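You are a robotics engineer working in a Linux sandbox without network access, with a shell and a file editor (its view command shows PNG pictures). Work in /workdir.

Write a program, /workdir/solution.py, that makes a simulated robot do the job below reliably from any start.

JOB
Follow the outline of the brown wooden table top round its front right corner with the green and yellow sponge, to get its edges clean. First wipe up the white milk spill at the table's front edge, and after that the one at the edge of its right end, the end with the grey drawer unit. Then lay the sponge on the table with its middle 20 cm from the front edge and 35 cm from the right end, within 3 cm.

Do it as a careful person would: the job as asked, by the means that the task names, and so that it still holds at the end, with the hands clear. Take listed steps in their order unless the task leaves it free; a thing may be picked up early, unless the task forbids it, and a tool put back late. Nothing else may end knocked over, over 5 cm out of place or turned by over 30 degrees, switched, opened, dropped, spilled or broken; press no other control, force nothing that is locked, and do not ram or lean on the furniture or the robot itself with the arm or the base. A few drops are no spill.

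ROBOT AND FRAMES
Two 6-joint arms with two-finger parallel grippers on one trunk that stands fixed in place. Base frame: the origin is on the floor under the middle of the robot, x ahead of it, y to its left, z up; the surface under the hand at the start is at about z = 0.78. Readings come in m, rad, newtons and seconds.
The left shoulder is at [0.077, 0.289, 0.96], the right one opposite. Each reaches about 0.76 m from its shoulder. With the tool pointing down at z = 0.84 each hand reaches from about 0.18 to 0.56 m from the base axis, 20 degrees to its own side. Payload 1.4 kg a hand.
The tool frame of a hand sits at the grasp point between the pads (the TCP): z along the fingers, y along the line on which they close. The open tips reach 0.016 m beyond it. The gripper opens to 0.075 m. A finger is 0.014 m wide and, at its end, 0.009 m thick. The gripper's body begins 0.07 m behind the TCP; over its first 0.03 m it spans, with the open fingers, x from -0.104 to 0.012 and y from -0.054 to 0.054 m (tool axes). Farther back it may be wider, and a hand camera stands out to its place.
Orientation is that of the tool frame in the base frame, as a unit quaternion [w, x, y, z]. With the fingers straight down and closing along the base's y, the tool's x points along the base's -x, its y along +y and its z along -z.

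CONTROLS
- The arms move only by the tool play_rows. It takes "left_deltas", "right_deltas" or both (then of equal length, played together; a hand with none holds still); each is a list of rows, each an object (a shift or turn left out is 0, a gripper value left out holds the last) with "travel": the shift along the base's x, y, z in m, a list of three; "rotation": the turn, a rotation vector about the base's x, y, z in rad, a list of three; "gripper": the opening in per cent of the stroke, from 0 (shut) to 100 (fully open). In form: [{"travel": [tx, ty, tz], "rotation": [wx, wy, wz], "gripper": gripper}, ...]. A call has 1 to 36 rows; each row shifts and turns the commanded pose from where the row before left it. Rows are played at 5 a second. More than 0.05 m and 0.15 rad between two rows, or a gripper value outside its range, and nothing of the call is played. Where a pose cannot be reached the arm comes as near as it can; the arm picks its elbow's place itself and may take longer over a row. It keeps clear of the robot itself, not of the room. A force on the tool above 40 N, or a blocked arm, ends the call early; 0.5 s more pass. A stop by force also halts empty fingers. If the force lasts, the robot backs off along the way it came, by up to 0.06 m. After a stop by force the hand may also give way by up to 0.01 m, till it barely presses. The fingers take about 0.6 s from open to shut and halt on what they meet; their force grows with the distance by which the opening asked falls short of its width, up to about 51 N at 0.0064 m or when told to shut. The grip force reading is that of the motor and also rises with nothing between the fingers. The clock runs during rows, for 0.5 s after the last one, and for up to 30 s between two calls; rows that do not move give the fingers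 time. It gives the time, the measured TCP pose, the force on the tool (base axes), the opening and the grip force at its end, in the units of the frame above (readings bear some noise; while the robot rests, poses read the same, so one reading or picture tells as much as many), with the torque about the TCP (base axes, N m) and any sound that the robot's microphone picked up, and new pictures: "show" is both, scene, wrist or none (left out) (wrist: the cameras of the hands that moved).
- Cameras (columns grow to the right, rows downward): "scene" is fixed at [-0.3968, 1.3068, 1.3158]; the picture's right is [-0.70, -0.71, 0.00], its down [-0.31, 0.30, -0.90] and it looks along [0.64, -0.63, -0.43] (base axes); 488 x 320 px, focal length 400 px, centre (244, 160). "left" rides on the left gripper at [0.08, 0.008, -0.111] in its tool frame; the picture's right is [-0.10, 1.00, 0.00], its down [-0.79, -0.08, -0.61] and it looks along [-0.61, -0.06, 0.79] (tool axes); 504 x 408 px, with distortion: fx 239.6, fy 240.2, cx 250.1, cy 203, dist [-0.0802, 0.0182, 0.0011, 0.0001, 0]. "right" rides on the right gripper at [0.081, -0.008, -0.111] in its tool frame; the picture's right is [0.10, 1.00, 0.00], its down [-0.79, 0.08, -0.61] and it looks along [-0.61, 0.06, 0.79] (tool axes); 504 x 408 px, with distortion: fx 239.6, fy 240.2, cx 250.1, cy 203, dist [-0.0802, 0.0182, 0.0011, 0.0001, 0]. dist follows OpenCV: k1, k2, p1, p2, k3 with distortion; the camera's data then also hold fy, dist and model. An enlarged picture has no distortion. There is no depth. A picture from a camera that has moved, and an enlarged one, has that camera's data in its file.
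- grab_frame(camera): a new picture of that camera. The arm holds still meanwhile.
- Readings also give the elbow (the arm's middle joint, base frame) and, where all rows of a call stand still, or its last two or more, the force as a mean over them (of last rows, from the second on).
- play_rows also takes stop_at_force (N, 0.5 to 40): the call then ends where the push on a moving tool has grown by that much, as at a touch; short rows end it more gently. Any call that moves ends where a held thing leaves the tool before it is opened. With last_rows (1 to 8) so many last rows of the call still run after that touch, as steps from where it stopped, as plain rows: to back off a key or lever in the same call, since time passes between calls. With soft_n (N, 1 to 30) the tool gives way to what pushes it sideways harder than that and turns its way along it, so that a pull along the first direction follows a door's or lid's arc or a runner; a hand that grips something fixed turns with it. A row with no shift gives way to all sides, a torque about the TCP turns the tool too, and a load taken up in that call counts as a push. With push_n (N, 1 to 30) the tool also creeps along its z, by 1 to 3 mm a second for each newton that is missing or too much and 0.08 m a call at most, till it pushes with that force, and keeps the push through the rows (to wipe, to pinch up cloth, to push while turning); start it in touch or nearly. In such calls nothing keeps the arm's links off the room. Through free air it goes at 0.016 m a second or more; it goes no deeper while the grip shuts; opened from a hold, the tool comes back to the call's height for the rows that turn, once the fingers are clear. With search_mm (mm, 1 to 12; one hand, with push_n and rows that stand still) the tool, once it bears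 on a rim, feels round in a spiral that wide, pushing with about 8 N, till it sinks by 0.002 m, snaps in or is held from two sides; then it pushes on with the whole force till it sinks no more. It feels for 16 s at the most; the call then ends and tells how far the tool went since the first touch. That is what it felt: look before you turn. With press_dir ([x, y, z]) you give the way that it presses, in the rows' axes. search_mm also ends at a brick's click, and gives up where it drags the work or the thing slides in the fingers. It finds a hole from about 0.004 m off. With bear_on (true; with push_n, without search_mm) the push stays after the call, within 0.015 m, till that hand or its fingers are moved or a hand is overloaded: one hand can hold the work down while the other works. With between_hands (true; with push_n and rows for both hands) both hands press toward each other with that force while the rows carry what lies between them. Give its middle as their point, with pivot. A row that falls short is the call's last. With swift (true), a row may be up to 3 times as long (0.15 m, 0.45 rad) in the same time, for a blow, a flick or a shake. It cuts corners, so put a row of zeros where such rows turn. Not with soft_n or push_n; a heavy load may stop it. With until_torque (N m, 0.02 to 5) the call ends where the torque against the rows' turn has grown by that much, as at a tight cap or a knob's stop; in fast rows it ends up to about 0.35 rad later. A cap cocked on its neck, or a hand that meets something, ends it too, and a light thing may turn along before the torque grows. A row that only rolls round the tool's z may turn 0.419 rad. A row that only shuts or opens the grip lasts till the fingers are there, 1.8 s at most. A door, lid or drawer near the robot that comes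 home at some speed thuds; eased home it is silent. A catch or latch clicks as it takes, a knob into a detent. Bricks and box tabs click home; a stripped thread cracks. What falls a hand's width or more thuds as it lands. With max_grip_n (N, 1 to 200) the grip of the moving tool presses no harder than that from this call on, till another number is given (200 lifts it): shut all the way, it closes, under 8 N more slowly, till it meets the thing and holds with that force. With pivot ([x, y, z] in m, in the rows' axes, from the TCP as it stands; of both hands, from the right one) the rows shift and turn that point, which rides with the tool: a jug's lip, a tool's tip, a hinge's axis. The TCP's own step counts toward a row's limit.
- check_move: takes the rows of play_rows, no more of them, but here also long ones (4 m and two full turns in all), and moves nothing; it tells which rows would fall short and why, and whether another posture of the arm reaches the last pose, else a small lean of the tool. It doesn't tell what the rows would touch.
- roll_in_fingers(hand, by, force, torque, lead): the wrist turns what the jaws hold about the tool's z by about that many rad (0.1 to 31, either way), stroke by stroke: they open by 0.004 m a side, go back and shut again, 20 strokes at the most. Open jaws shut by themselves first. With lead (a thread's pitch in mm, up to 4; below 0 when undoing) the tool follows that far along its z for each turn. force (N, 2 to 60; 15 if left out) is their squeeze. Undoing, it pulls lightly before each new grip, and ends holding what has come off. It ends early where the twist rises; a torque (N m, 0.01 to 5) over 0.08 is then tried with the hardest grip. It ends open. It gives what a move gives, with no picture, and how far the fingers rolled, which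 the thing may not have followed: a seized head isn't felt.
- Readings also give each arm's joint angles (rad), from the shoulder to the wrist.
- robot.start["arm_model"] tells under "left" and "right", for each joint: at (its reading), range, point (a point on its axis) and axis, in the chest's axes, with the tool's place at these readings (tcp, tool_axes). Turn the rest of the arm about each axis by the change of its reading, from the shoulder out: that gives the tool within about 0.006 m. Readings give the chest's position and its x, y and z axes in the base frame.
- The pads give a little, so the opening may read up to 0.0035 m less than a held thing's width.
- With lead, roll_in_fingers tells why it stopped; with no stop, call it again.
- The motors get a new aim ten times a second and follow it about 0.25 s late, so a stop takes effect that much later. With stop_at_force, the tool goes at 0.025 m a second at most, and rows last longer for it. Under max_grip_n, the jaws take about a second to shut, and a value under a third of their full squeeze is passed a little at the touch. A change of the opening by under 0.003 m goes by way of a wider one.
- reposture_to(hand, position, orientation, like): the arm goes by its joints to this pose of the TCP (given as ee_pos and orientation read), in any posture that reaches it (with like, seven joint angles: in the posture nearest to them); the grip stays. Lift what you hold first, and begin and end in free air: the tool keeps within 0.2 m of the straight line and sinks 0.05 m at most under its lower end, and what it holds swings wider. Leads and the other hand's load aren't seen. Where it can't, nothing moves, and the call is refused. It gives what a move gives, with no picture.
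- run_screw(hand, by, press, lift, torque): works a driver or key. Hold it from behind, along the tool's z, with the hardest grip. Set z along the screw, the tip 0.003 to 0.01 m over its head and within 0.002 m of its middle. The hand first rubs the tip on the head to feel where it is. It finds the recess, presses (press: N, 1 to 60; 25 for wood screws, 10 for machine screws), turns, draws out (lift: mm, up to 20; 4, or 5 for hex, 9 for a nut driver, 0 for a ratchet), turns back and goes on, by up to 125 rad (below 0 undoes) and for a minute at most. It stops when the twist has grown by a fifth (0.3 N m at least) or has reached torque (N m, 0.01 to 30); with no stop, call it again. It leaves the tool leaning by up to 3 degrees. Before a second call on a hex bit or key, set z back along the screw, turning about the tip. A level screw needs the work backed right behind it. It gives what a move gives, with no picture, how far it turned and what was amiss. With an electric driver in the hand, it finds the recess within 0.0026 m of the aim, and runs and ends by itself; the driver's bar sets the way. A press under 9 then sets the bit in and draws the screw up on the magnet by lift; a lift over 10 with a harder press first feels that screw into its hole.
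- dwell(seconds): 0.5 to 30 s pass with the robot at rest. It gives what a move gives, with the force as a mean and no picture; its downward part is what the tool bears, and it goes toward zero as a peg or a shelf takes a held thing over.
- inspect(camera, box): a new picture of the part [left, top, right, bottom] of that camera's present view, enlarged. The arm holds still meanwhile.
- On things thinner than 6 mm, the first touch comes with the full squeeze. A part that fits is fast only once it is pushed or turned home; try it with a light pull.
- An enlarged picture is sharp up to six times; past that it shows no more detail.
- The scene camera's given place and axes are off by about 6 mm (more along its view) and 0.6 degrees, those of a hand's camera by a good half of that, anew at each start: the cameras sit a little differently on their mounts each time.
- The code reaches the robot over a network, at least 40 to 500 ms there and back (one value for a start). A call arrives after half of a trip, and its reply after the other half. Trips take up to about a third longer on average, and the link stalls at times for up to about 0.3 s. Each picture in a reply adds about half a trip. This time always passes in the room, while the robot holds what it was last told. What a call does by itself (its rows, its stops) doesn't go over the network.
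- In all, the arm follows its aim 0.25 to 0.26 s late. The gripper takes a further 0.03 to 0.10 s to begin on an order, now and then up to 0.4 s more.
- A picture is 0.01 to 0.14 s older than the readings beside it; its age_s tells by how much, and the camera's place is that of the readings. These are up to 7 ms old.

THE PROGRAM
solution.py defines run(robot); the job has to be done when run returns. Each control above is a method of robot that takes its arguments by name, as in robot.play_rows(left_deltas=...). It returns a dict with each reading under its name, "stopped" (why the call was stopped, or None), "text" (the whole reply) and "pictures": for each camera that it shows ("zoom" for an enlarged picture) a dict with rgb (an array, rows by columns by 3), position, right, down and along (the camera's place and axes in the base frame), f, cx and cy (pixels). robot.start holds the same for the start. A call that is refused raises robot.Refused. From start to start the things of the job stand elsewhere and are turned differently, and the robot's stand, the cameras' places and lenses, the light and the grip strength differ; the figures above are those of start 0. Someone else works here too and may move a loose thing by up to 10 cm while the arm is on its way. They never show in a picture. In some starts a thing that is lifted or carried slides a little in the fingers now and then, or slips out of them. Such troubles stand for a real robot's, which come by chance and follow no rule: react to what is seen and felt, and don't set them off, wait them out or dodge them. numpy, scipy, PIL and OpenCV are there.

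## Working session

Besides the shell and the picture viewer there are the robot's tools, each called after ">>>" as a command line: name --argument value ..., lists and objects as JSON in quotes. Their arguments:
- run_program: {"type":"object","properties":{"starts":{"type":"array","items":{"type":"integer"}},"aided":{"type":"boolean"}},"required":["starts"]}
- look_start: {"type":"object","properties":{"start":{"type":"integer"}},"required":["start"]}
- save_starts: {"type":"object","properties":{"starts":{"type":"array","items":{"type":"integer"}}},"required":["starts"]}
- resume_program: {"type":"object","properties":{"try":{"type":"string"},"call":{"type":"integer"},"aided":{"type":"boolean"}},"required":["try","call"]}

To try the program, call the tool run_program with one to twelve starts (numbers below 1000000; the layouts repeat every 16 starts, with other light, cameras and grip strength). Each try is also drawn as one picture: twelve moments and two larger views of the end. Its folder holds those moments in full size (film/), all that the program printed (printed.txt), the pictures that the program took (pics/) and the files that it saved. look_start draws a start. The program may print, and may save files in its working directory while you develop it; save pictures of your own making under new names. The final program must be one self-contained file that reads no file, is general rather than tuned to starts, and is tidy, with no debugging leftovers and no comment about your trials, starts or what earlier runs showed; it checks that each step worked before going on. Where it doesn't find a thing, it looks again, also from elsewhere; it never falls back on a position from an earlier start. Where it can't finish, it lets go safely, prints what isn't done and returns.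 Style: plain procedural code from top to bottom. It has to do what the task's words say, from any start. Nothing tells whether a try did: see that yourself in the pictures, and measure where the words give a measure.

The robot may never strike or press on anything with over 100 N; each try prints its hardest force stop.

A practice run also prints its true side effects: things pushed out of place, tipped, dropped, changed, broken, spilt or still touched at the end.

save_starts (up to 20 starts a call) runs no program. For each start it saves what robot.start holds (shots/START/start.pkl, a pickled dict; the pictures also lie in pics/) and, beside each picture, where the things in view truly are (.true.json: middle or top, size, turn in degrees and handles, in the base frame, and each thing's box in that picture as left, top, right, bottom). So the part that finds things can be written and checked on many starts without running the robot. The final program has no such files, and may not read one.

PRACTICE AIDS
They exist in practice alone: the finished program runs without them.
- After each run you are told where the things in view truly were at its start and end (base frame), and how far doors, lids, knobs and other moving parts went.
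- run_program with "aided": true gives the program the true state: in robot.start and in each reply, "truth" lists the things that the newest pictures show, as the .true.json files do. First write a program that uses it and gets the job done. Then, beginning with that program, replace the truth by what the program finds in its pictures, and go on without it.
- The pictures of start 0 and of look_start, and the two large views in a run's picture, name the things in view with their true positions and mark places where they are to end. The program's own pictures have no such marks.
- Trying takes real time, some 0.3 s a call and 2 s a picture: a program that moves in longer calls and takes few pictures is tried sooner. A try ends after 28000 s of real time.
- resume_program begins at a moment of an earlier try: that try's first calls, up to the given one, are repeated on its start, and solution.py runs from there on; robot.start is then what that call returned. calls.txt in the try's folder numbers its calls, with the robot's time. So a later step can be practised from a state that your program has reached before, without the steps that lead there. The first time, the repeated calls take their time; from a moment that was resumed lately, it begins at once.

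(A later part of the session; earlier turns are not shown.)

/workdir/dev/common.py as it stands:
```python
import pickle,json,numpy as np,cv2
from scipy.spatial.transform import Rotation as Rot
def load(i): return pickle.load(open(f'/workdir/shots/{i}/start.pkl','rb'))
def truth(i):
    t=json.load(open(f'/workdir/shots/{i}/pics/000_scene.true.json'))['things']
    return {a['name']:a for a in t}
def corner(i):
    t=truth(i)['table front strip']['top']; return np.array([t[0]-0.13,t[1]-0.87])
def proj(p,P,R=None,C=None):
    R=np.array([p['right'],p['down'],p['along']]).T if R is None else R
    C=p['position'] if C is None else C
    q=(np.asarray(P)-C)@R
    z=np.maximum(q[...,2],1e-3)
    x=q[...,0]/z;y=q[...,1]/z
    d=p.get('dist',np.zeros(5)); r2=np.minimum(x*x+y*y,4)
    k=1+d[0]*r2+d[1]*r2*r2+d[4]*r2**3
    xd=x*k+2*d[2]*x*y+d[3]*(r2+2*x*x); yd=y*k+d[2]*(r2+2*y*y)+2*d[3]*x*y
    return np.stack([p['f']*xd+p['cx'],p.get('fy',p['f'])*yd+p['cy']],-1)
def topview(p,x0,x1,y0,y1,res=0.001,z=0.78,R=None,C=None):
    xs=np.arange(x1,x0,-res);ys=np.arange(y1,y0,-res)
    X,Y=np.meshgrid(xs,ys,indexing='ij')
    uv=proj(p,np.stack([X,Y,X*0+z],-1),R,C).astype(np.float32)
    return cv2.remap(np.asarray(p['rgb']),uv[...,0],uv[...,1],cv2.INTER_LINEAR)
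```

View /workdir/dev/a.png

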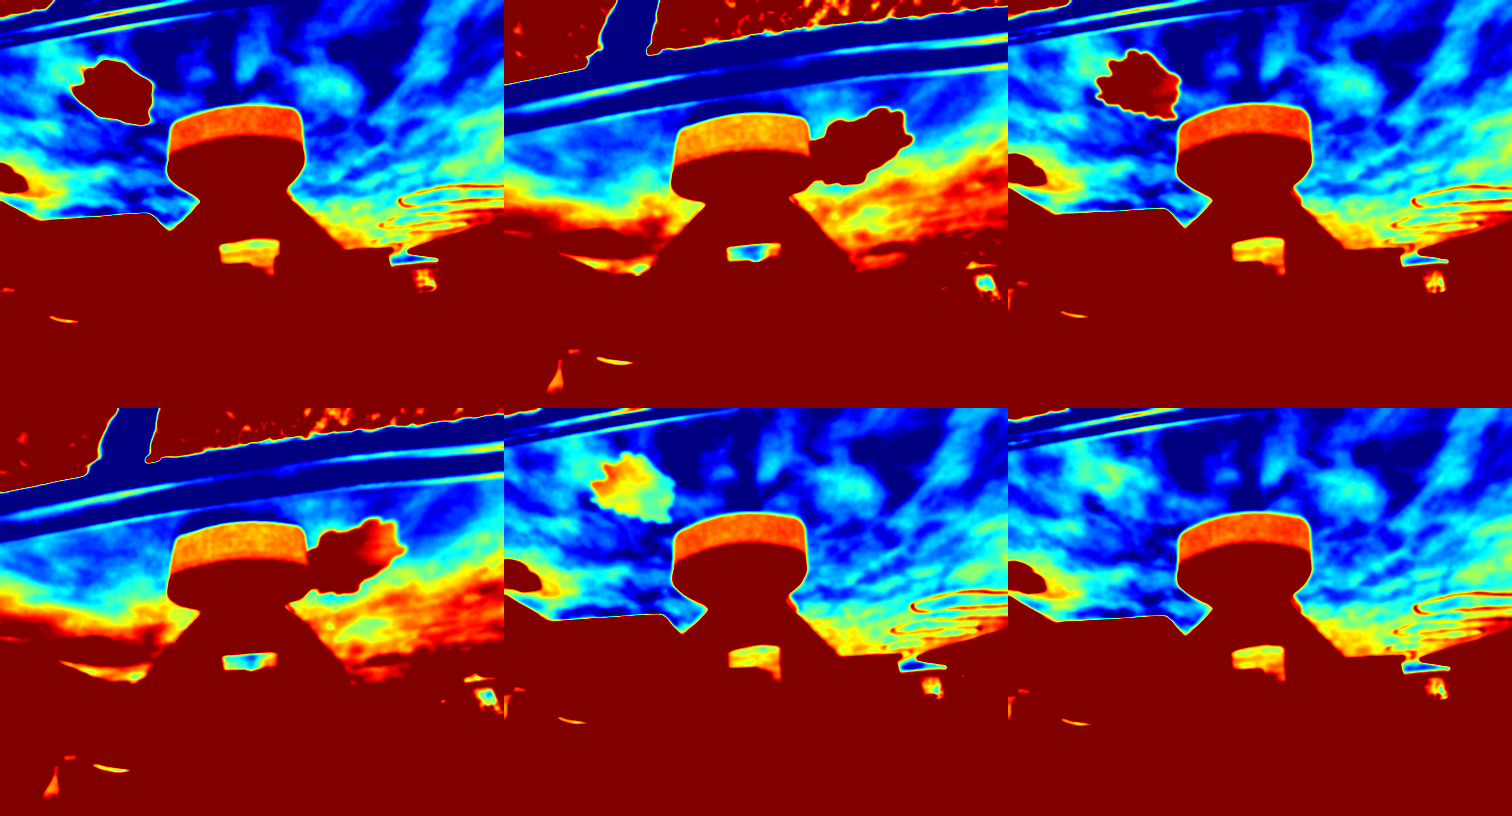

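```bash
cd /workdir/dev; cat > src.py <<'E'
"""Wipe two milk spills along a table's outline with a sponge, then lay the sponge down.

The arms do not stand quite where they read, so every hand picture also refines one estimate of
the table, the spills and each arm's errors. A pose is [x, y, z, yaw, tilt, roll] of the true tool
in the base frame; tilt swings the fingers forward, which lengthens the reach. A place on the
table is (distance from the front edge, distance from the right end).
"""
import cv2
import numpy as np
from scipy.optimize import least_squares
from scipy.spatial.transform import Rotation

GOAL = np.array([0.20, 0.35])
TABLE_HEIGHT = 0.78
EDGE_PROFILE = ((0.010, -0.001), (0.001, -0.012), (0.001, -0.025))  # inset, height
SPONGE_HALF = np.array([0.045, 0.0305])
SPONGE_HEIGHT = 0.032
SPONGE_ROUNDING = 0.007
FINGERTIP = (0.003, 0.0026, 0.016)  # in the tool frame; y counts from the pad's face

TILT = np.radians(28)
GRASP_HEIGHT = 0.022
GRIP_N = 15
PRESS_N = 5
SLACK = 0.010  # how far an arm has to stay from full stretch

# Ways to take the sponge: tilt, roll and twist in degrees, and shift towards its near end in m.
FLAT_GRASP = [(28, 0, 0, 0.0)]
ANY_GRASP = FLAT_GRASP + [(tilt, roll, twist, shift)
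                          for roll, twist, shift in ((0, 0, 0.0), (0, 0, 0.02), (8, 12, 0.02), (15, 15, 0.025))
                          for tilt in (28, 36, 15)]

HANDS = ("left", "right")
OTHER = {"left": "right", "right": "left"}
JOINTS = [0, 1, 3, 4, 5, 6]
FINGERS_DOWN = np.diag([-1.0, 1.0, -1.0])
REST = {"left": np.array([0.25, 0.42, 0.97, 0.0, 0.3, 0.0]),
        "right": np.array([0.25, -0.40, 0.97, 0.0, 0.3, 0.0])}

# The estimate: the table's corner (x, y, z, yaw), the spills' middles, and for each arm six joint
# offsets, a shift of the hand, and a shift and a turn of the camera on its mount.
SPILL = {"front": slice(4, 6), "end": slice(6, 8)}
ARM = {"left": slice(8, 23), "right": slice(23, 38)}
ARM_SPREAD = [0.015, 0.015, 0.015, 0.04, 0.04, 0.08] + [0.005] * 3 + [0.003] * 3 + [0.006] * 3
SPREAD = np.array([0.2, 0.2, 0.008, 0.2] + [0.2] * 4 + ARM_SPREAD * 2)
JOINT_PLAY = np.array([0.004, 0.004, 0.003, 0.006, 0.006, 0.006])
ACROSS = {"front": 0, "end": 1}  # the table coordinate that runs across each edge

job = {}


# ---------------------------------------------------------------- geometry

def turn(vector):
    return cv2.Rodrigues(np.asarray(vector, float))[0]


def turn_between(start, end):
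    return Rotation.from_matrix(end @ start.T).as_rotvec()


def flat_turn(angle):
    return np.array([[np.cos(angle), -np.sin(angle)], [np.sin(angle), np.cos(angle)]])


def wrap(angle, period=2 * np.pi):
    return (angle + period / 2) % period - period / 2


def axes_of(pose):
    return Rotation.from_euler("ZYX", [pose[3], -pose[4], pose[5]]).as_matrix() @ FINGERS_DOWN


def raised(pose, height, back=0.0):
    return pose + [-back * np.cos(pose[3]), -back * np.sin(pose[3]), height, 0, 0, 0]


def to_table(points, estimate=None):
    table = job["estimate"] if estimate is None else estimate
    return (points - table[:2]) @ flat_turn(table[3])


def to_base(places):
    return job["estimate"][:2] + np.asarray(places) @ flat_turn(job["estimate"][3]).T


def table_pose(place, height, yaw, tilt, roll=0.0):
    return np.r_[to_base(place), job["estimate"][2] + height, job["estimate"][3] + yaw, tilt, roll]


def polygon_middle(points):
    following = np.roll(points, -1, axis=0)
    cross = points[:, 0] * following[:, 1] - following[:, 0] * points[:, 1]
    return (points + following).T @ cross / (3 * cross.sum())


def outside_sponge(points, sponge):
    """Signed distance of points from the outline of a sponge at (x, y, yaw)."""
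    beyond = np.abs((points - sponge[:2]) @ flat_turn(sponge[2])) - SPONGE_HALF + SPONGE_ROUNDING
    return np.linalg.norm(np.maximum(beyond, 0), axis=1) + np.minimum(beyond.max(axis=1), 0) - SPONGE_ROUNDING


# ---------------------------------------------------------------- arm model

def read_arm_model(start, hand):
    model, chest = start["arm_model"][hand], np.array(start["chest position"])
    axes = np.array(model["axis"])[JOINTS]
    return {"at": np.array(model["at"])[JOINTS], "range": np.array(model["range"])[JOINTS],
            "points": np.array(model["point"])[JOINTS] + chest,
            "axes": axes / np.linalg.norm(axes, axis=1, keepdims=True),
            "tcp": np.array(model["tcp"]) + chest,
            "tool": Rotation.from_matrix(np.array(model["tool_axes"]).T).as_matrix()}


def forward(hand, joints):
    """Tool position, tool axes, Jacobian and joint places at these joint angles."""
    model = job["model"][hand]
    rotation, shift, axes, points = np.eye(3), np.zeros(3), [], []
    for axis, point, angle in zip(model["axes"], model["points"], joints - model["at"]):
        axes.append(rotation @ axis)
        points.append(rotation @ point + shift)
        rotation = rotation @ turn(axis * angle)
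        shift = points[-1] - rotation @ point
    position, axes, points = rotation @ model["tcp"] + shift, np.array(axes), np.array(points)
    return position, rotation @ model["tool"], np.vstack([np.cross(axes, position - points).T, axes.T]), points


def true_tool(position, axes, jacobian, errors):
    """Where a tool that reads (position, axes) truly is."""
    twist = jacobian @ errors[:6]
    return position + twist[:3] + axes @ errors[6:9], turn(twist[3:]) @ axes


def solve_arm(hand, pose):
    """The reading (position, axes) that puts the true tool at pose, and the reach to spare there."""
    model, errors = job["model"][hand], job["estimate"][ARM[hand]]
    wanted, weight = axes_of(pose), np.array([1, 1, 1, 0.3, 0.3, 0.3])
    joints = model["at"].copy()
    for _ in range(30):
        position, axes, jacobian, points = forward(hand, joints)
        true_position, true_axes = true_tool(position, axes, jacobian, errors)
        miss = weight * np.r_[pose[:3] - true_position, turn_between(true_axes, wanted)]
        if np.linalg.norm(miss) < 3e-4:
            break
        scaled = weight[:, None] * jacobian
        step = scaled.T @ np.linalg.solve(scaled @ scaled.T + 1e-4 * np.eye(6), miss)
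        joints = np.clip(joints + step * min(1, 0.5 / np.abs(step).max()),
                         model["range"][:, 0] + 0.05, model["range"][:, 1] - 0.05)
    shoulder, elbow, wrist = points[1:4]
    spare = np.linalg.norm(elbow - shoulder) + np.linalg.norm(wrist - elbow) - np.linalg.norm(wrist - shoulder)
    if np.linalg.norm(miss) > 0.002:
        spare = -np.linalg.norm(miss)
    return position + pose[:3] - true_position, wanted @ true_axes.T @ axes, spare


def spare_reach(hand, *poses):
    return min(solve_arm(hand, pose)[2] for pose in poses)


def outward(hand, point):
    """The direction from the hand's shoulder to a point."""
    offset = point[:2] - job["model"][hand]["points"][0][:2]
    return np.arctan2(offset[1], offset[0])


# ---------------------------------------------------------------- motion

def reading(hand):
    w, x, y, z = job["reply"][hand + "_orientation"]
    return np.array(job["reply"][hand + "_ee_pos"]), Rotation.from_quat([x, y, z, w]).as_matrix()


def jacobian_now(hand):
    return forward(hand, np.array(job["reply"][hand + "_joint angles"])[JOINTS])[2]


def pose_of(hand, position, axes):
    position, axes = true_tool(position, axes, jacobian_now(hand), job["estimate"][ARM[hand]])
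    yaw, pitch, roll = Rotation.from_matrix(axes @ FINGERS_DOWN).as_euler("ZYX")
    return np.r_[position, yaw, -pitch, roll]


def pose_now(hand):
    return pose_of(hand, *reading(hand))


def play(hand, rows, **options):
    """Play rows; tell whether they all ran."""
    for first in range(0, len(rows), 36):
        reply = job["robot"].play_rows(**{hand + "_deltas": rows[first:first + 36]}, **options)
        job["reply"] = reply
        if reply["stopped"] or "out of reach" in reply["text"]:
            job["aim"][hand] = reading(hand)
            return False
    return True


def move(hand, poses, step=0.03, **options):
    """Take the true tool through the poses in straight lines; tell whether it got through."""
    position, axes = job["aim"][hand]
    last, rows = pose_of(hand, position, axes), []
    for pose in poses:
        count = int(np.ceil(max(np.linalg.norm((pose - last)[:3]) / step, np.abs(pose - last)[3:].sum() / 0.1, 1)))
        for between in np.linspace(last, pose, count + 1)[1:]:
            next_position, next_axes, _ = solve_arm(hand, between)
            rows += split_row(next_position - position, turn_between(axes, next_axes))
            position, axes = next_position, next_axes
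        last = pose
    job["aim"][hand] = position, axes
    return play(hand, rows, **options)


def split_row(travel, rotation):
    count = int(max(np.linalg.norm(travel) / 0.045, np.linalg.norm(rotation) / 0.14)) + 1
    return [{"travel": (travel / count).tolist(), "rotation": (rotation / count).tolist()}] * count


def settle(hand, tolerance=0.003):
    """Take out what the soft joints leave between the aim and the reading."""
    for _ in range(3):
        (position, axes), (aim, aim_axes) = reading(hand), job["aim"][hand]
        travel, rotation = aim - position, turn_between(axes, aim_axes)
        if np.linalg.norm(travel) < tolerance and np.linalg.norm(rotation) < 0.03:
            return
        if not play(hand, split_row(travel, rotation)):
            return


def rise(hand, height):
    """Go straight up, if the tool is less than this far above the table."""
    pose = pose_now(hand)
    lift = job["estimate"][2] + height - pose[2]
    if lift > 0.01:
        move(hand, [raised(pose, lift)], step=0.015)
        settle(hand, 0.008)


def go_to_rest(hand):
    if np.linalg.norm(pose_now(hand)[:3] - REST[hand][:3]) > 0.04:
        rise(hand, 0.10)
        move(hand, [REST[hand]])


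def set_fingers(hand, opening):
    play(hand, [{"gripper": opening}, {}], max_grip_n=GRIP_N)


def holds_sponge(hand):
    reply = job["reply"]
    return 0.012 < reply[hand + "_gripper_width"] < 0.062 and reply[hand + "_grip_force"] > 2


# ---------------------------------------------------------------- pictures

def grown(mask, pixels):
    kernel = cv2.getStructuringElement(cv2.MORPH_ELLIPSE, (2 * pixels + 1, 2 * pixels + 1))
    return cv2.dilate(mask.astype(np.uint8), kernel) > 0


def cleaned(mask):
    kernel = np.ones((3, 3), np.uint8)
    mask = cv2.morphologyEx(mask.astype(np.uint8), cv2.MORPH_CLOSE, kernel)
    return cv2.morphologyEx(mask, cv2.MORPH_OPEN, kernel) > 0


def blobs(mask, least):
    count, labels, stats, _ = cv2.connectedComponentsWithStats(mask.astype(np.uint8))
    return [labels == k for k in range(1, count) if stats[k, cv2.CC_STAT_AREA] >= least]


def outline(mask):
    contours, _ = cv2.findContours(mask.astype(np.uint8), cv2.RETR_EXTERNAL, cv2.CHAIN_APPROX_NONE)
    return max(contours, key=len)[:, 0]


def inward(mask, pixels):
    """Unit directions in the picture that lead from these outline pixels into the mask."""
    smooth = cv2.GaussianBlur(mask.astype(np.float32), (0, 0), 2.5)
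    slope = np.stack([cv2.Sobel(smooth, cv2.CV_32F, 1, 0), cv2.Sobel(smooth, cv2.CV_32F, 0, 1)], axis=-1)
    slope = slope[pixels[:, 1], pixels[:, 0]]
    return slope / (np.linalg.norm(slope, axis=1, keepdims=True) + 1e-9)


def spread_out(items, count):
    return items[np.linspace(0, len(items) - 1, min(count, len(items))).astype(int)]


def rays_of(view, pixels):
    flat = cv2.undistortPoints(np.asarray(pixels, float).reshape(-1, 1, 2), view["lens"], view["dist"])
    return np.c_[flat.reshape(-1, 2), np.ones(len(pixels))]


def pixels_of(view, camera, points):
    local = (points - camera[0]) @ camera[1]
    local[:, 2] = np.maximum(local[:, 2], 0.5 * np.linalg.norm(local[:, :2], axis=1))
    return cv2.projectPoints(local, np.zeros(3), np.zeros(3), view["lens"], view["dist"])[0][:, 0]


def hits(camera, rays, height):
    """Where rays of a camera meet the level plane at this height."""
    directions = rays @ camera[1].T
    return camera[0][:2] + directions[:, :2] * ((height - camera[0][2]) / np.minimum(directions[:, 2:], -1e-3))


def blur_on_table(view, camera, points):
    """How uncertain points on the table are, from the size of a pixel there."""
    height = camera[0][2] - job["estimate"][2]
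    squared = ((points - camera[0][:2]) ** 2).sum(axis=-1) + height ** 2
    return 0.0008 + squared / height / view["lens"][0, 0]


def camera_on_tool(view, errors):
    return view["mount"][0] + errors[9:12], turn(errors[12:15]) @ view["mount"][1]


def camera_of(view, estimate, joint_play=0.0):
    """The true place and axes of the camera that took a view."""
    errors = estimate[ARM[view["hand"]]].copy()
    errors[:6] += joint_play
    position, axes = true_tool(*view["tool"], view["jacobian"], errors)
    place, mount = camera_on_tool(view, errors)
    return position + axes @ place, axes @ mount


def make_view(hand, picture):
    """Sort a hand picture into wood, green and white, taking the gripper's body as neutral grey."""
    position, axes = reading(hand)
    camera_axes = Rotation.from_matrix(np.array([picture["right"], picture["down"], picture["along"]]).T)
    view = {"hand": hand, "tool": (position, axes), "jacobian": jacobian_now(hand),
            "mount": (axes.T @ (picture["position"] - position), axes.T @ camera_axes.as_matrix()),
            "lens": np.array([[picture["f"], 0, picture["cx"]],
                              [0, picture.get("fy", picture["f"]), picture["cy"]], [0, 0, 1]]),
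            "dist": np.array(picture.get("dist", np.zeros(5)), float),
            "gap": job["reply"][hand + "_gripper_width"] / 2}
    image = cv2.GaussianBlur(np.asarray(picture["rgb"], np.float32), (0, 0), 0.7) + 0.5
    rows, columns = image.shape[:2]
    grey = np.median(image[int(0.86 * rows):int(0.97 * rows), int(0.38 * columns):int(0.62 * columns)], axis=(0, 1))
    red, green, blue = (image * grey.mean() / grey).transpose(2, 0, 1)
    brown = (green > 0.48 * red) & (green < 0.80 * red)
    plain = brown & (blue < 0.44 * red) & (red > 0.8 * grey.mean())
    level = np.median(red[plain]) if plain.any() else 3 * grey.mean()
    view["wood"] = cleaned(plain | brown & (blue < 0.6 * red) & (red > 0.6 * level))
    view["green"] = cleaned((green > 1.15 * red) & (green > 1.15 * blue) & (green > 0.1 * level))
    view["foam"] = cleaned((green >= 0.80 * red) & (green <= 1.15 * red) & (blue < 0.6 * red))
    view["white"] = (blue > 0.66 * red) & (blue > 0.6 * level) & ~view["green"]
    view["dark"] = (red - blue < 0.3 * level) & (red < 0.7 * level) & ~view["green"]
    view["paleness"] = blue / red

    zone = np.zeros((rows, columns), np.uint8)
    mount = camera_on_tool(view, job["estimate"][ARM[hand]])
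    finger = np.array([[0.005, 0, 0.016], [0.005, 0.005, 0.016], [-0.02, 0.045, -0.05],
                       [-0.09, 0, -0.07], [-0.09, 0.04, -0.07]]) + [0, view["gap"], 0]
    for side in (-1, 1):
        corners = pixels_of(view, mount, finger * [1, side, 1])
        cv2.fillConvexPoly(zone, cv2.convexHull(corners.astype(np.int32)), 1)
    zone[int(0.7 * rows):] = 1
    view["blind"] = grown(cleaned(grown(zone, 14) & view["dark"] & ~view["wood"] & ~view["foam"]), 4)
    view["blind"][:3] = view["blind"][int(0.78 * rows):] = view["blind"][:, :3] = view["blind"][:, -3:] = True
    return view


def find_fingertips(view):
    """The ray to each fingertip that stands clear against the wood."""
    mount, tips, half = camera_on_tool(view, job["estimate"][ARM[view["hand"]]]), [], 22
    for side in (-1, 1):
        tip = np.array([FINGERTIP[0], side * (view["gap"] + FINGERTIP[1]), FINGERTIP[2]])
        left, top = np.round(pixels_of(view, mount, tip[None])[0]).astype(int) - half
        window = np.s_[top:top + 2 * half, left:left + 2 * half]
        for finger in blobs(view["dark"][window], 100):
            rows, columns = np.nonzero(finger)
            around = grown(finger, 5) & ~grown(finger, 2)
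            around[rows.min() + 8:] = False
            if rows.min() > 5 and finger[-1].any() and view["wood"][window][around].mean() > 0.95:
                end = rows < rows.min() + 4
                tips.append((tip, rays_of(view, [[columns[end].mean() + left, rows[end].mean() + top]])[0]))
    return tips


def find_edges(view, camera):
    """Rays along the straight borders of the wood that are the front edge and the right end."""
    regions = blobs(view["wood"], 1500)
    if not regions:
        return {}
    pixels = np.vstack([outline(region) for region in regions])
    pixels = pixels[~view["blind"][pixels[:, 1], pixels[:, 0]]]
    if len(pixels) < 40:
        return {}
    into = inward(view["wood"], pixels)
    pixels = pixels - 0.5 * into
    rays, height = rays_of(view, pixels), job["estimate"][2] - 0.012
    points = hits(camera, rays, height)
    along = hits(camera, rays_of(view, pixels + into[:, ::-1] * [1, -1]), height) - points
    normals = along[:, ::-1] * [1, -1] / (np.linalg.norm(along, axis=1, keepdims=True) + 1e-12)
    normals *= np.sign((normals * (hits(camera, rays_of(view, pixels + into), height) - points)).sum(axis=1))[:, None]
    sharp = blur_on_table(view, camera, points) < 0.008

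    edges = {}
    for name, across in ACROSS.items():
        facing = job["estimate"][3] + across * np.pi / 2
        usable = sharp & (normals @ [np.cos(facing), np.sin(facing)] > 0.8)
        if job["table seen"]:
            usable &= np.abs(to_table(points)[:, across]) < (0.025 if job["views"][view["hand"]] > 1 else 0.07)
        candidates, best = np.flatnonzero(usable), []
        if len(candidates) < 40:
            continue
        for angle in facing + np.radians(np.arange(-20, 20.1, 0.5)):
            offsets = points[candidates] @ [np.cos(angle), np.sin(angle)]
            ordered = np.sort(offsets)
            first = np.argmax(np.searchsorted(ordered, ordered + 0.005) - np.arange(len(ordered)))
            best = max(best, candidates[np.abs(offsets - ordered[first] - 0.0025) < 0.003], key=len)
        if len(best) >= 40 and np.ptp(points[best], axis=0).max() > 0.07:
            edges[name] = rays[best[np.argsort(points[best, 1 - across])]]
    return edges


def start_table(edges, camera):
    """Take a first guess at the table's corner from two edges that meet there."""
    if len(edges) < 2:
        return
    front, end = (hits(camera, edges[name], job["estimate"][2] - 0.012) for name in ("front", "end"))
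    yaw = -np.arctan(np.polyfit(front[:, 1], front[:, 0], 1)[0])
    front, end = front @ flat_turn(yaw), end @ flat_turn(yaw)
    corner = np.array([np.median(front[:, 0]), np.median(end[:, 1])])
    if -0.03 < front[:, 1].min() - corner[1] < 0.10 and -0.03 < end[:, 0].min() - corner[0] < 0.10:
        job["estimate"][[0, 1, 3]] = np.r_[flat_turn(yaw) @ corner, yaw]
        job["table seen"] = True


def find_spills(view, camera):
    """Outline rays of the white patches that lie in full view on the wood beside an edge."""
    spills = {}
    for patch in blobs(view["white"], 60):
        around = grown(patch, 5) & ~grown(patch, 3)
        if (grown(patch, 2) & view["blind"]).any() or view["wood"][around].mean() < 0.9:
            continue
        rays = rays_of(view, outline(patch))
        points = hits(camera, rays, job["estimate"][2])
        area, place = cv2.contourArea(points.astype(np.float32)), to_table(points.mean(axis=0))
        name = "front" if place[0] < place[1] else "end"
        if name in job["wetted"] or not (0.0005 < area < 0.012 and 0 < place.min() < 0.16):
            continue
        if name in job["spills"] and np.linalg.norm(points.mean(axis=0) - job["estimate"][SPILL[name]]) > 0.07:
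            continue
        if blur_on_table(view, camera, points).max() < 0.008:
            spills[name] = rays
    return spills


def sponge_misfit(camera, rays, table_height, sponge):
    """How far rays pass outside the sponge's green layer."""
    top = table_height + SPONGE_HEIGHT
    return np.minimum(*(outside_sponge(hits(camera, rays, height), sponge) for height in (top, top - 0.004)))


def find_sponge(view, camera):
    """Fit the sponge's outline to a green patch: its (x, y, yaw), the rays, and whether it is sure."""
    found, table_height = [], job["estimate"][2]
    for patch in blobs(view["green"], 120):
        pixels = outline(patch)
        rays = rays_of(view, pixels - 0.5 * inward(patch, pixels))
        points = hits(camera, rays, table_height + SPONGE_HEIGHT)
        share = cv2.contourArea(points.astype(np.float32)) / (4 * SPONGE_HALF.prod())
        middle = points.mean(axis=0)
        place, free = to_table(middle), ~view["blind"][pixels[:, 1], pixels[:, 0]]
        if not (0.1 < share < 2 and -0.03 < place[0] < 0.45 and -0.03 < place[1] < 0.9 and free.sum() > 20):
            continue
        rays = spread_out(rays[free], 32)
        fit = min((least_squares(lambda sponge: sponge_misfit(camera, rays, table_height, sponge), np.r_[middle, yaw],
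                                 loss="soft_l1", f_scale=0.002, x_scale=[1, 1, 20])
                   for yaw in np.arange(4) * np.pi / 4), key=lambda result: result.cost)
        sure = share > 0.7 and free.mean() > 0.65 and np.percentile(np.abs(fit.fun), 80) < 0.004
        found.append((sure, share, fit.x, rays))
    if not found:
        return None, None, False
    sure, _, sponge, rays = max(found, key=lambda entry: entry[:2])
    return sponge, rays, sure


def refine(view, edges, spills, tips, sponge, sponge_rays):
    """Fold one view into the estimate. Return the camera and the sponge's place as refined by it."""
    prior, size = job["estimate"], len(job["estimate"])
    weights = np.linalg.cholesky(np.linalg.inv(job["covariance"])).T
    guess = camera_of(view, prior)
    edges = {name: spread_out(rays, 10) for name, rays in edges.items()}
    blur = {name: blur_on_table(view, guess, hits(guess, rays, prior[2])) for name, rays in edges.items()}
    spill_blur = {name: 0.4 * blur_on_table(view, guess, prior[SPILL[name]]) for name in spills}
    sponge_blur = blur_on_table(view, guess, sponge[:2])

    def misfit(values):
        estimate, joint_play, sponge_now = values[:size], values[size:size + 6], values[size + 6:]
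        camera, seen = camera_of(view, estimate, joint_play), [[0.0]]
        for name, rays in edges.items():
            gaps = [to_table(hits(camera, rays, estimate[2] + drop), estimate)[:, ACROSS[name]] - inset
                    for inset, drop in EDGE_PROFILE]
            seen.append(np.max(gaps, axis=0) / blur[name])
        for name, rays in spills.items():
            middle = polygon_middle(hits(camera, rays, estimate[2] + 0.001))
            seen.append((middle - estimate[SPILL[name]]) / spill_blur[name])
        place, mount = camera_on_tool(view, estimate[ARM[view["hand"]]])
        for tip, ray in tips:
            local = (tip - place) @ mount
            seen.append((local[:2] / local[2] - ray[:2]) * view["lens"][0, 0] / 1.5)
        if sponge_rays is not None:
            seen.append(sponge_misfit(camera, sponge_rays, estimate[2], sponge_now) / sponge_blur)
        seen = np.concatenate(seen)
        return np.r_[weights @ (estimate - prior), joint_play / JOINT_PLAY, (sponge_now - sponge) / [0.1, 0.1, 1.0],
                     seen * np.sqrt(2 / (1 + np.sqrt(1 + seen ** 2)))]

    fit = least_squares(misfit, np.r_[prior, np.zeros(6), sponge], method="lm", x_scale="jac", max_nfev=1500)
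    job["estimate"] = fit.x[:size]
    job["covariance"] = np.linalg.inv(fit.jac.T @ fit.jac)[:size, :size]
    job["views"][view["hand"]] += bool(edges)
    return camera_of(view, job["estimate"], fit.x[size:size + 6]), fit.x[size + 6:]


def study(hand, picture):
    """Learn what a hand picture shows. The view's "sponge" is None, "rough" or "sure"."""
    view = make_view(hand, picture)
    view["camera"], view["sponge"] = camera_of(view, job["estimate"]), None
    edges = find_edges(view, view["camera"])
    if not job["table seen"]:
        start_table(edges, view["camera"])
    if not job["table seen"]:
        return view
    spills = find_spills(view, view["camera"])
    for name in spills.keys() - job["spills"].keys():
        job["estimate"][SPILL[name]] = polygon_middle(hits(view["camera"], spills[name], job["estimate"][2]))
    empty = not holds_sponge(hand)
    sponge, rays, sure = find_sponge(view, view["camera"]) if not any(map(holds_sponge, HANDS)) else (None, None, False)
    view["camera"], refined = refine(view, edges, spills, find_fingertips(view) if empty else [],
                                     sponge if sure else np.zeros(3), rays if sure else None)
    for name, rim in spills.items():
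        rim = hits(view["camera"], rim, job["estimate"][2])
        job["spills"][name] = rim - polygon_middle(rim)
    if sponge is not None:
        job["sponge"], view["sponge"] = (refined, "sure") if sure else (sponge, "rough")
    return view


def look(hand):
    job["reply"] = job["robot"].dwell(seconds=0.5)
    return study(hand, job["robot"].grab_frame(camera=hand)["pictures"][hand])


def look_from(hand, pose):
    rise(hand, 0.08)
    move(hand, [pose])
    return look(hand)


def spill_rim(name):
    return to_table(job["estimate"][SPILL[name]] + job["spills"][name])


# ---------------------------------------------------------------- finding things

def survey():
    """Find the table's corner and both spills, and calibrate both arms on them."""
    for hand in ("right", "left"):
        study(hand, job["robot"].start["pictures"][hand])
    go_to_rest("left")
    for x, y, yaw in ((0.30, -0.10, 0.0), (0.25, -0.25, 0.0), (0.38, -0.15, -0.3), (0.30, -0.40, 0.3), (0.30, 0.0, 0.0)):
        if not job["table seen"]:
            look_from("right", np.array([x, y, 1.0, yaw, 0.25, 0.0]))
    if not job["table seen"]:
        raise RuntimeError("the table's front right corner was not found")

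    stands = [((0.00, 0.22), 0.24, 0.0, 0.30), ((0.03, 0.10), 0.16, 0.2, 0.25), ((0.04, 0.22), 0.12, 0.3, TILT),
              ((0.02, 0.34), 0.20, 0.2, 0.30), ((0.08, 0.15), 0.20, -0.3, 0.25), ((-0.02, 0.05), 0.20, 0.0, 0.30)]
    for count, stand in enumerate(stands):
        if count < 3 or len(job["spills"]) < 2:
            look_from("right", table_pose(*stand))
    go_to_rest("right")
    for stand in (((0.00, 0.42), 0.24, -0.2, 0.30), ((0.03, 0.34), 0.14, -0.4, 0.40)):
        look_from("left", table_pose(*stand))


def search_sponge():
    """Look from one place after another until the sponge is seen whole."""
    stands = [("left", (0.03, 0.45), 0.0), ("left", (0.12, 0.45), 0.0), ("left", (0.05, 0.62), 0.0),
              ("right", (0.03, 0.15), 0.0), ("right", (0.08, 0.25), 0.4), ("left", (0.15, 0.60), 0.3)]
    for hand, place, yaw in stands:
        for _ in range(2):
            if job["sponge"] is not None:
                go_to_rest(OTHER[hand := hand_for(job["sponge"])])
                bearing = outward(hand, job["sponge"])
                pose = raised(np.r_[job["sponge"][:2], job["estimate"][2], bearing, TILT, 0.0], 0.16, back=0.09)
                job["sponge"] = None
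                if look_from(hand, pose)["sponge"] == "sure":
                    return
        go_to_rest(OTHER[hand])
        if look_from(hand, table_pose(place, 0.24, yaw, 0.35))["sponge"] == "sure":
            return
    raise RuntimeError("the sponge was not found")


def hand_for(point):
    return min(HANDS, key=lambda hand: np.linalg.norm(point[:2] - job["model"][hand]["points"][0][:2]))


# ---------------------------------------------------------------- handling the sponge

def plan_grasp(hand, ways):
    """The first of these ways in which the hand reaches the sponge, as (pose, shift), or None."""
    x, y, angle = job["sponge"]
    bearing, present = outward(hand, job["sponge"]), pose_now(hand)[3]
    yaws = [bearing + wrap(angle + flip - bearing) for flip in (0, np.pi)]
    yaws.sort(key=lambda yaw: abs(yaw - bearing) + 0.3 * abs(yaw - present))
    for tilt, roll, twist, shift in ways:
        for yaw in yaws:
            side = np.sign(bearing - yaw)
            pose = raised(np.array([x, y, job["estimate"][2], yaw, 0, 0]), GRASP_HEIGHT, back=shift)
            pose[3:] += np.radians([side * twist, tilt, side * roll])
            if spare_reach(hand, pose, raised(pose, 0.04), raised(pose, 0.075, back=0.035)) > SLACK:
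                return pose, shift
    return None


def pick_up(hand, ways):
    """Close in on the sponge in stages, looking anew at each; tell whether it is in the hand."""
    go_to_rest(OTHER[hand])
    rise(hand, 0.08)
    set_fingers(hand, 100)
    stages = ((0.075, 0.035, 0.03, 0.03), (0.04, 0.0, 0.015, 0.012), (0.0, 0.0, 0.008, 0.009))
    stage = 0
    for _ in range(12):
        plan = plan_grasp(hand, ways)
        if plan is None:
            break
        height, back, step, tolerance = stages[stage]
        expected = job["sponge"]
        arrived = move(hand, [raised(plan[0], height, back)], step)
        settle(hand, 0.0025 if stage else 0.006)
        if look(hand)["sponge"] != "sure":
            break
        change = job["sponge"] - expected
        if not arrived or np.linalg.norm(change[:2]) > tolerance or abs(wrap(change[2], np.pi)) > 0.2:
            stage = 0
            rise(hand, 0.08)
        elif stage < 2:
            stage += 1
        else:
            set_fingers(hand, 0)
            job["grasp"] = pose_now(hand), plan[1]
            if holds_sponge(hand):
                return True
            set_fingers(hand, 100)
            break
    rise(hand, 0.08)
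    job["sponge sure"] = False
    return False


def laying_pose(hand, place, yaw):
    """The pose at which the held sponge lies with its middle on this place."""
    grasp, shift = job["grasp"]
    return raised(table_pose(place, GRASP_HEIGHT, yaw, grasp[4], grasp[5]), 0.0, back=shift)


def let_go(hand):
    set_fingers(hand, 100)
    pose = pose_now(hand)
    move(hand, [raised(pose, 0.05), raised(pose, 0.09, back=0.04)], step=0.015)
    settle(hand, 0.008)
    job["sponge"] = np.r_[pose[:2], pose[3]]
    job["sponge sure"] = look(hand)["sponge"] == "sure"


def carry(hand, pose):
    """Carry the sponge low over the table and lower it to pose; tell whether it is still held."""
    rise(hand, GRASP_HEIGHT + 0.025)
    if not (holds_sponge(hand) and move(hand, [raised(pose, 0.025)], step=0.02)):
        return False
    settle(hand, 0.004)
    return holds_sponge(hand) and move(hand, [pose], step=0.008) and holds_sponge(hand)


def release_here(hand):
    """Open the hand where it is, with the sponge on the table if it still holds it."""
    if holds_sponge(hand):
        pose = pose_now(hand)
        move(hand, [raised(pose, job["estimate"][2] + GRASP_HEIGHT - pose[2])], step=0.008)
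    let_go(hand)


def handover_pose(giver, taker):
    """A dry place to lay the sponge that leaves both arms the most reach."""
    wet = [spill_rim(name) for name in job["spills"] if name not in job["clean"]]
    options = []
    for front in (0.085, 0.12, 0.17):
        for end in np.arange(0.15, 0.50, 0.025):
            for yaw in (-0.4, 0.0, 0.4):
                if all(outside_sponge(rim, np.array([front, end, yaw])).min() > 0.03 for rim in wet):
                    pose = laying_pose(giver, (front, end), yaw)
                    gives = spare_reach(giver, pose, raised(pose, 0.05))
                    takes = spare_reach(taker, table_pose((front, end), GRASP_HEIGHT + 0.04, yaw, TILT))
                    options.append((gives > SLACK, min(gives, takes), pose))
    return max(options, key=lambda option: option[:2])[2]


def fetch(hand):
    """Get the sponge flat into this hand, by way of the other one if it lies out of reach."""
    for _ in range(8):
        if not job["sponge sure"]:
            search_sponge()
            job["sponge sure"] = True
        if plan_grasp(hand, FLAT_GRASP):
            if pick_up(hand, FLAT_GRASP):
                return
            continue
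        giver = hand_for(job["sponge"])
        giver = next((helper for helper in (giver, OTHER[giver]) if plan_grasp(helper, ANY_GRASP)), None)
        if giver is None:
            raise RuntimeError("the sponge lies out of reach")
        if pick_up(giver, ANY_GRASP):
            carry(giver, handover_pose(giver, hand))
            release_here(giver)
    raise RuntimeError("the sponge could not be picked up")


# ---------------------------------------------------------------- wiping

def wiping_pose(place, yaw):
    return laying_pose("right", place, yaw)


def stroke(poses):
    """Slide the pressed sponge through the poses; tell whether it went all the way in the hand."""
    before = job["aim"]["right"][0] if len(poses) < 2 else poses[-2][:3]
    if not (move("right", poses, step=0.012, push_n=PRESS_N, press_dir=[0, 0, -1]) and holds_sponge("right")):
        return False
    # Pressing bends the arm aside: aim the next stroke off by as much.
    (aim, axes), heading = job["aim"]["right"], (poses[-1][:3] - before)[:2]
    side = np.array([-heading[1], heading[0], 0]) / max(np.linalg.norm(heading), 1e-6)
    job["aim"]["right"] = aim + side * np.clip(side @ (reading("right")[0] - aim), -0.015, 0.015), axes
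    return True


def scrub_plan(name):
    """The sponge's yaw and its lanes over a spill, as pairs of places: corner side and far side."""
    rim, across = spill_rim(name), ACROSS[name]
    low, high, half = rim.min(axis=0), rim.max(axis=0), SPONGE_HALF - 0.002
    outer = max(low[across] + half[across] - 0.02, half[across] + 0.01)
    inner = max(high[across] - half[across] + 0.02, outer)
    lanes = np.linspace(outer, inner, int(np.ceil((inner - outer) / 0.025)) + 1)
    near = max(low[1 - across] - half[1 - across] - 0.03, half[1 - across] + 0.01)
    for overshoot in (0.045, 0.035, 0.025, 0.015, 0.005):
        far = high[1 - across] - half[1 - across] + overshoot
        ends = [[np.roll([lane, along], across) for along in (near, far)] for lane in lanes]
        for yaw in np.radians([0, 10, 20, 30, 40]):
            if spare_reach("right", wiping_pose(ends[-1][1], yaw)) > 1.5 * SLACK:
                return yaw, ends
    raise RuntimeError(f"the {name} spill lies out of reach")


def scrub(name):
    yaw, lanes = scrub_plan(name)
    job["wetted"].add(name)
    for near, far in lanes * 3:
        if not stroke([wiping_pose(place, yaw) for place in (near, far, near)]):
            return False
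    return True


def milk_left(hand, name):
    """Look at a spill's place; give the area that is still milky, or None if it is hidden."""
    rim = spill_rim(name)
    low, high = np.maximum(rim.min(axis=0) - 0.035, 0.018), rim.max(axis=0) + 0.035
    cell = 0.0015
    grid = np.stack(np.meshgrid(np.arange(low[0], high[0], cell), np.arange(low[1], high[1], cell)), axis=-1)
    points = np.c_[to_base(grid.reshape(-1, 2)), np.full(grid[..., 0].size, job["estimate"][2])]
    for offset in ((-0.02, 0.14), (0.02, 0.17), (-0.04, 0.10)):
        view = look_from(hand, table_pose(rim.mean(axis=0) + offset, 0.14, 0.0, 0.2))
        pixels = pixels_of(view, view["camera"], points).reshape(grid.shape).astype(np.float32)
        hidden = view["blind"] | grown(view["green"] | view["foam"], 4)
        seen = cv2.remap(hidden.astype(np.uint8), pixels, None, cv2.INTER_NEAREST, borderValue=1) == 0
        if seen.mean() > 0.9:
            paleness = cv2.remap(cv2.GaussianBlur(view["paleness"], (0, 0), 1.0), pixels, None, cv2.INTER_LINEAR)
            milky = cleaned(seen & (paleness > min(np.median(paleness[seen]), 0.33) + 0.13))
            return milky.sum() * cell ** 2
    return None


def is_clean(hand, name):
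    area = milk_left(hand, name)
    print(f"milk left of the {name} spill: " + ("not seen" if area is None else f"{area * 1e4:.1f} square cm"))
    return area is not None and area < 0.3e-4


def follow_outline(yaw):
    """Slide along the front edge, round the corner and into the right end."""
    front, end = SPONGE_HALF + [0.005, 0.014]
    start = to_table(pose_now("right")[:2])[1]
    radius = 0.015
    bend = [(front + radius * (1 - np.sin(angle)), end + radius * (1 - np.cos(angle)))
            for angle in np.linspace(np.pi / 2, 0, 4)]
    return stroke([wiping_pose((front, start - 0.02), yaw), wiping_pose((front, end + 0.05), 0.0)]) \
        and stroke([wiping_pose(place, 0.0) for place in bend])


def wipe_edges():
    """Wipe what is still to be wiped, in one contact; tell whether it is all done."""
    name = "end" if job["corner rounded"] else "front"
    yaw, lanes = scrub_plan(name)
    if not carry("right", wiping_pose(lanes[0][0], yaw)):
        return False
    if not job["corner rounded"]:
        near, far = lanes[0]
        if "front" not in job["clean"]:
            if not (scrub("front") and stroke([wiping_pose(near - [0, 0.06], yaw)])):
                return False
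            if is_clean("left", "front"):
                job["clean"].add("front")
            go_to_rest("left")
        if "front" not in job["clean"]:
            return False
        if not (stroke([wiping_pose(far, yaw), wiping_pose(near, yaw)]) and follow_outline(yaw)):
            return False
        job["corner rounded"] = True
    if not scrub("end"):
        return False
    if is_clean("right", "end"):
        job["clean"].add("end")
    return "end" in job["clean"]


# ---------------------------------------------------------------- laying the sponge down

def goal_pose(hand, tilt=None):
    yaw = outward(hand, to_base(GOAL)) - job["estimate"][3]
    return laying_pose(hand, GOAL, yaw) if tilt is None else table_pose(GOAL, GRASP_HEIGHT, yaw, tilt)


def goal_miss():
    if not job["sponge sure"]:
        search_sponge()
        job["sponge sure"] = True
    return np.linalg.norm(to_table(job["sponge"][:2]) - GOAL)


def lay_sponge():
    spare = {hand: spare_reach(hand, goal_pose(hand, TILT), raised(goal_pose(hand, TILT), 0.05)) for hand in HANDS}
    hand = "right" if spare["right"] > min(1.5 * SLACK, spare["left"]) else "left"
    if hand == "left" and holds_sponge("right"):
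        carry("right", handover_pose("right", "left"))
    if not holds_sponge(hand):
        release_here("right")
    for _ in range(5):
        if not holds_sponge(hand):
            fetch(hand)
        carry(hand, goal_pose(hand))
        release_here(hand)
        if goal_miss() < 0.015:
            break
    for hand in HANDS:
        go_to_rest(hand)
    return goal_miss()


def run(robot):
    job.clear()
    job.update({"robot": robot, "reply": robot.start, "model": {hand: read_arm_model(robot.start, hand) for hand in HANDS},
                "estimate": np.r_[0.0, 0.0, TABLE_HEIGHT, np.zeros(len(SPREAD) - 3)], "covariance": np.diag(SPREAD ** 2),
                "views": {"left": 0, "right": 0}, "table seen": False, "spills": {}, "sponge": None,
                "sponge sure": False, "wetted": set(), "clean": set(), "corner rounded": False})
    job["aim"] = {hand: reading(hand) for hand in HANDS}
    survey()
    for _ in range(6):
        fetch("right")
        if wipe_edges():
            break
        release_here("right")
    print("miss", lay_sponge())
E
cat > wrap.py <<'E'


# ======== development wrapper
import pickle as _pk, types as _ty, traceback as _tb, time as _time
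_LOG=[]; _run=run
def _truth(r):
    return {a['name']:a for a in (r.get('truth') or [])}
def _say(*a):
    open('trace.txt','a').write(' '.join(str(x) for x in a)+'\n')
class _Proxy:
    def __init__(s,r): s._r=r; s.start=r.start; s.Refused=r.Refused; s.n=0
    def __getattr__(s,name):
        def f(**kw):
            r=getattr(s._r,name)(**kw); s.n+=1
            who='>'.join(fr.name for fr in _tb.extract_stack()[:-1] if fr.name in globals() and fr.name not in('run','play','<module>'))
            _LOG.append((who,name,kw,r))
            if name=='play_rows':
                h='left' if 'left_deltas' in kw else 'right'
                extra=[l[:150] for l in r['text'].split('\n') if not l.startswith(('left_','right_','chest','time_s','left joints','right joints'))]
                _say(s.n,r['time_s'],who,h[0],len(kw[h+'_deltas']),'err',((np.array(r[h+'_ee_pos'])-job['aim'][h][0])*1000).round().astype(int).tolist(),'p',r[h+'_ee_pos'],'F',r[h+'_contact_force'],'w',r[h+'_gripper_width'],r[h+'_grip_force'],extra or '')
            return r
        return f
_study=study
def study(hand,picture):
    t0=_time.process_time(); v=_study(hand,picture); e=job['estimate']
    t=_truth(_LOG[-1][3] if _LOG else job['robot'].start).get('sponge')
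    s=job['sponge']
    _say('   VIEW',job['robot'].n,hand,'%.1fs'%(_time.process_time()-t0),'table',e[:4].round(4).tolist(),'sp',v['sponge'],None if s is None else (s.round(4).tolist(),to_table(s[:2]).round(4).tolist()),'true',t and t['centre'],t and t['top_z'])
    return v
def run(robot):
    try: _run(_Proxy(robot))
    finally:
        e=job['estimate']; _say('END table',e[:4].round(4).tolist(),{k:to_table(e[v]).round(4).tolist() for k,v in SPILL.items()})
        for h in HANDS: _say('END',h,np.degrees(e[ARM[h]][:6]).round(1).tolist(),(e[ARM[h]][6:12]*1000).round(1).tolist())
        _pk.dump((robot.start,_LOG),open('log.pkl','wb'))
E
cat > mk.sh <<'E'
cat /workdir/dev/src.py /workdir/dev/wrap.py > /workdir/solution.py
E
cat > t_start.py <<'E'
import src,numpy as np,sys,time
from common import *
from src import *
def init(s):
    job.clear()
    job.update({"reply": s, "model": {hand: read_arm_model(s, hand) for hand in HANDS},
                "estimate": np.r_[0.0, 0.0, TABLE_HEIGHT, np.zeros(len(SPREAD) - 3)], "covariance": np.diag(SPREAD ** 2),
                "views": {"left": 0, "right": 0}, "table seen": False, "spills": {}, "sponge": None,
                "sponge sure": False, "wetted": set(), "clean": set(), "corner rounded": False})
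if __name__=='__main__':
  for i in list(range(16))+[119,149]:
    s=load(i);init(s);t=time.time()
    o=[study(h,s['pictures'][h])['sponge'] for h in('right','left')]
    e=job['estimate']
    print(i,job['table seen'],((e[:2]-corner(i))*1000).round(),round(e[2],3),np.degrees(e[3]).round(1),list(job['spills']),o,None if job['sponge'] is None else ((job['sponge'][:2]-truth(i)['sponge']['centre'][:2])*1000).round(),'%.1f'%(time.time()-t))
E
python3 t_start.py
```

```text
0 True [1. 7.] 0.783 -0.2 ['front', 'end'] ['rough', 'sure'] [ 2. -1.] 0.7
1 True [  8. -11.] 0.779 0.6 ['front'] ['sure', 'rough'] [ 14. -17.] 0.5
2 True [-2. 14.] 0.78 0.5 ['front'] ['sure', None] [ 8. -1.] 0.5
3 False [-377.  220.] 0.78 0.0 [] [None, None] None 0.1
4 True [-8. 16.] 0.781 0.4 ['front'] ['sure', None] [-14.   6.] 0.5
5 True [-13.   8.] 0.78 -3.0 ['end'] [None, 'sure'] [ 5. -5.] 0.6
6 False [-377.  270.] 0.78 0.0 [] [None, None] None 0.1
7 True [0. 0.] 0.782 0.7 ['front'] ['sure', 'rough'] [-26.  18.] 0.5
8 False [-377.  220.] 0.78 0.0 [] [None, None] None 0.1
9 True [-13.  20.] 0.781 -0.8 ['front'] ['rough', None] [38. 46.] 1.0
10 False [-377.  320.] 0.78 0.0 [] [None, None] None 0.1
11 True [ 0. 28.] 0.783 0.0 [] ['rough', 'sure'] [-2. 14.] 0.7
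12 True [-5. -2.] 0.781 -1.8 ['front'] ['sure', 'sure'] [ 7. -2.] 0.7
13 False [-327.  220.] 0.78 0.0 [] [None, None] None 0.1
14 True [ 12. -21.] 0.783 2.8 ['end'] [None, 'sure'] [-15.  -5.] 0.3
15 True [-0.  8.] 0.784 0.1 ['front', 'end'] ['rough', None] [23. 58.] 0.6
119 True [0. 5.] 0.784 0.0 ['front', 'end'] ['rough', 'sure'] [-2. -0.] 0.6
149 True [-18.   1.] 0.78 -0.9 [] ['sure', 'rough'] [-25.  19.] 0.6
```

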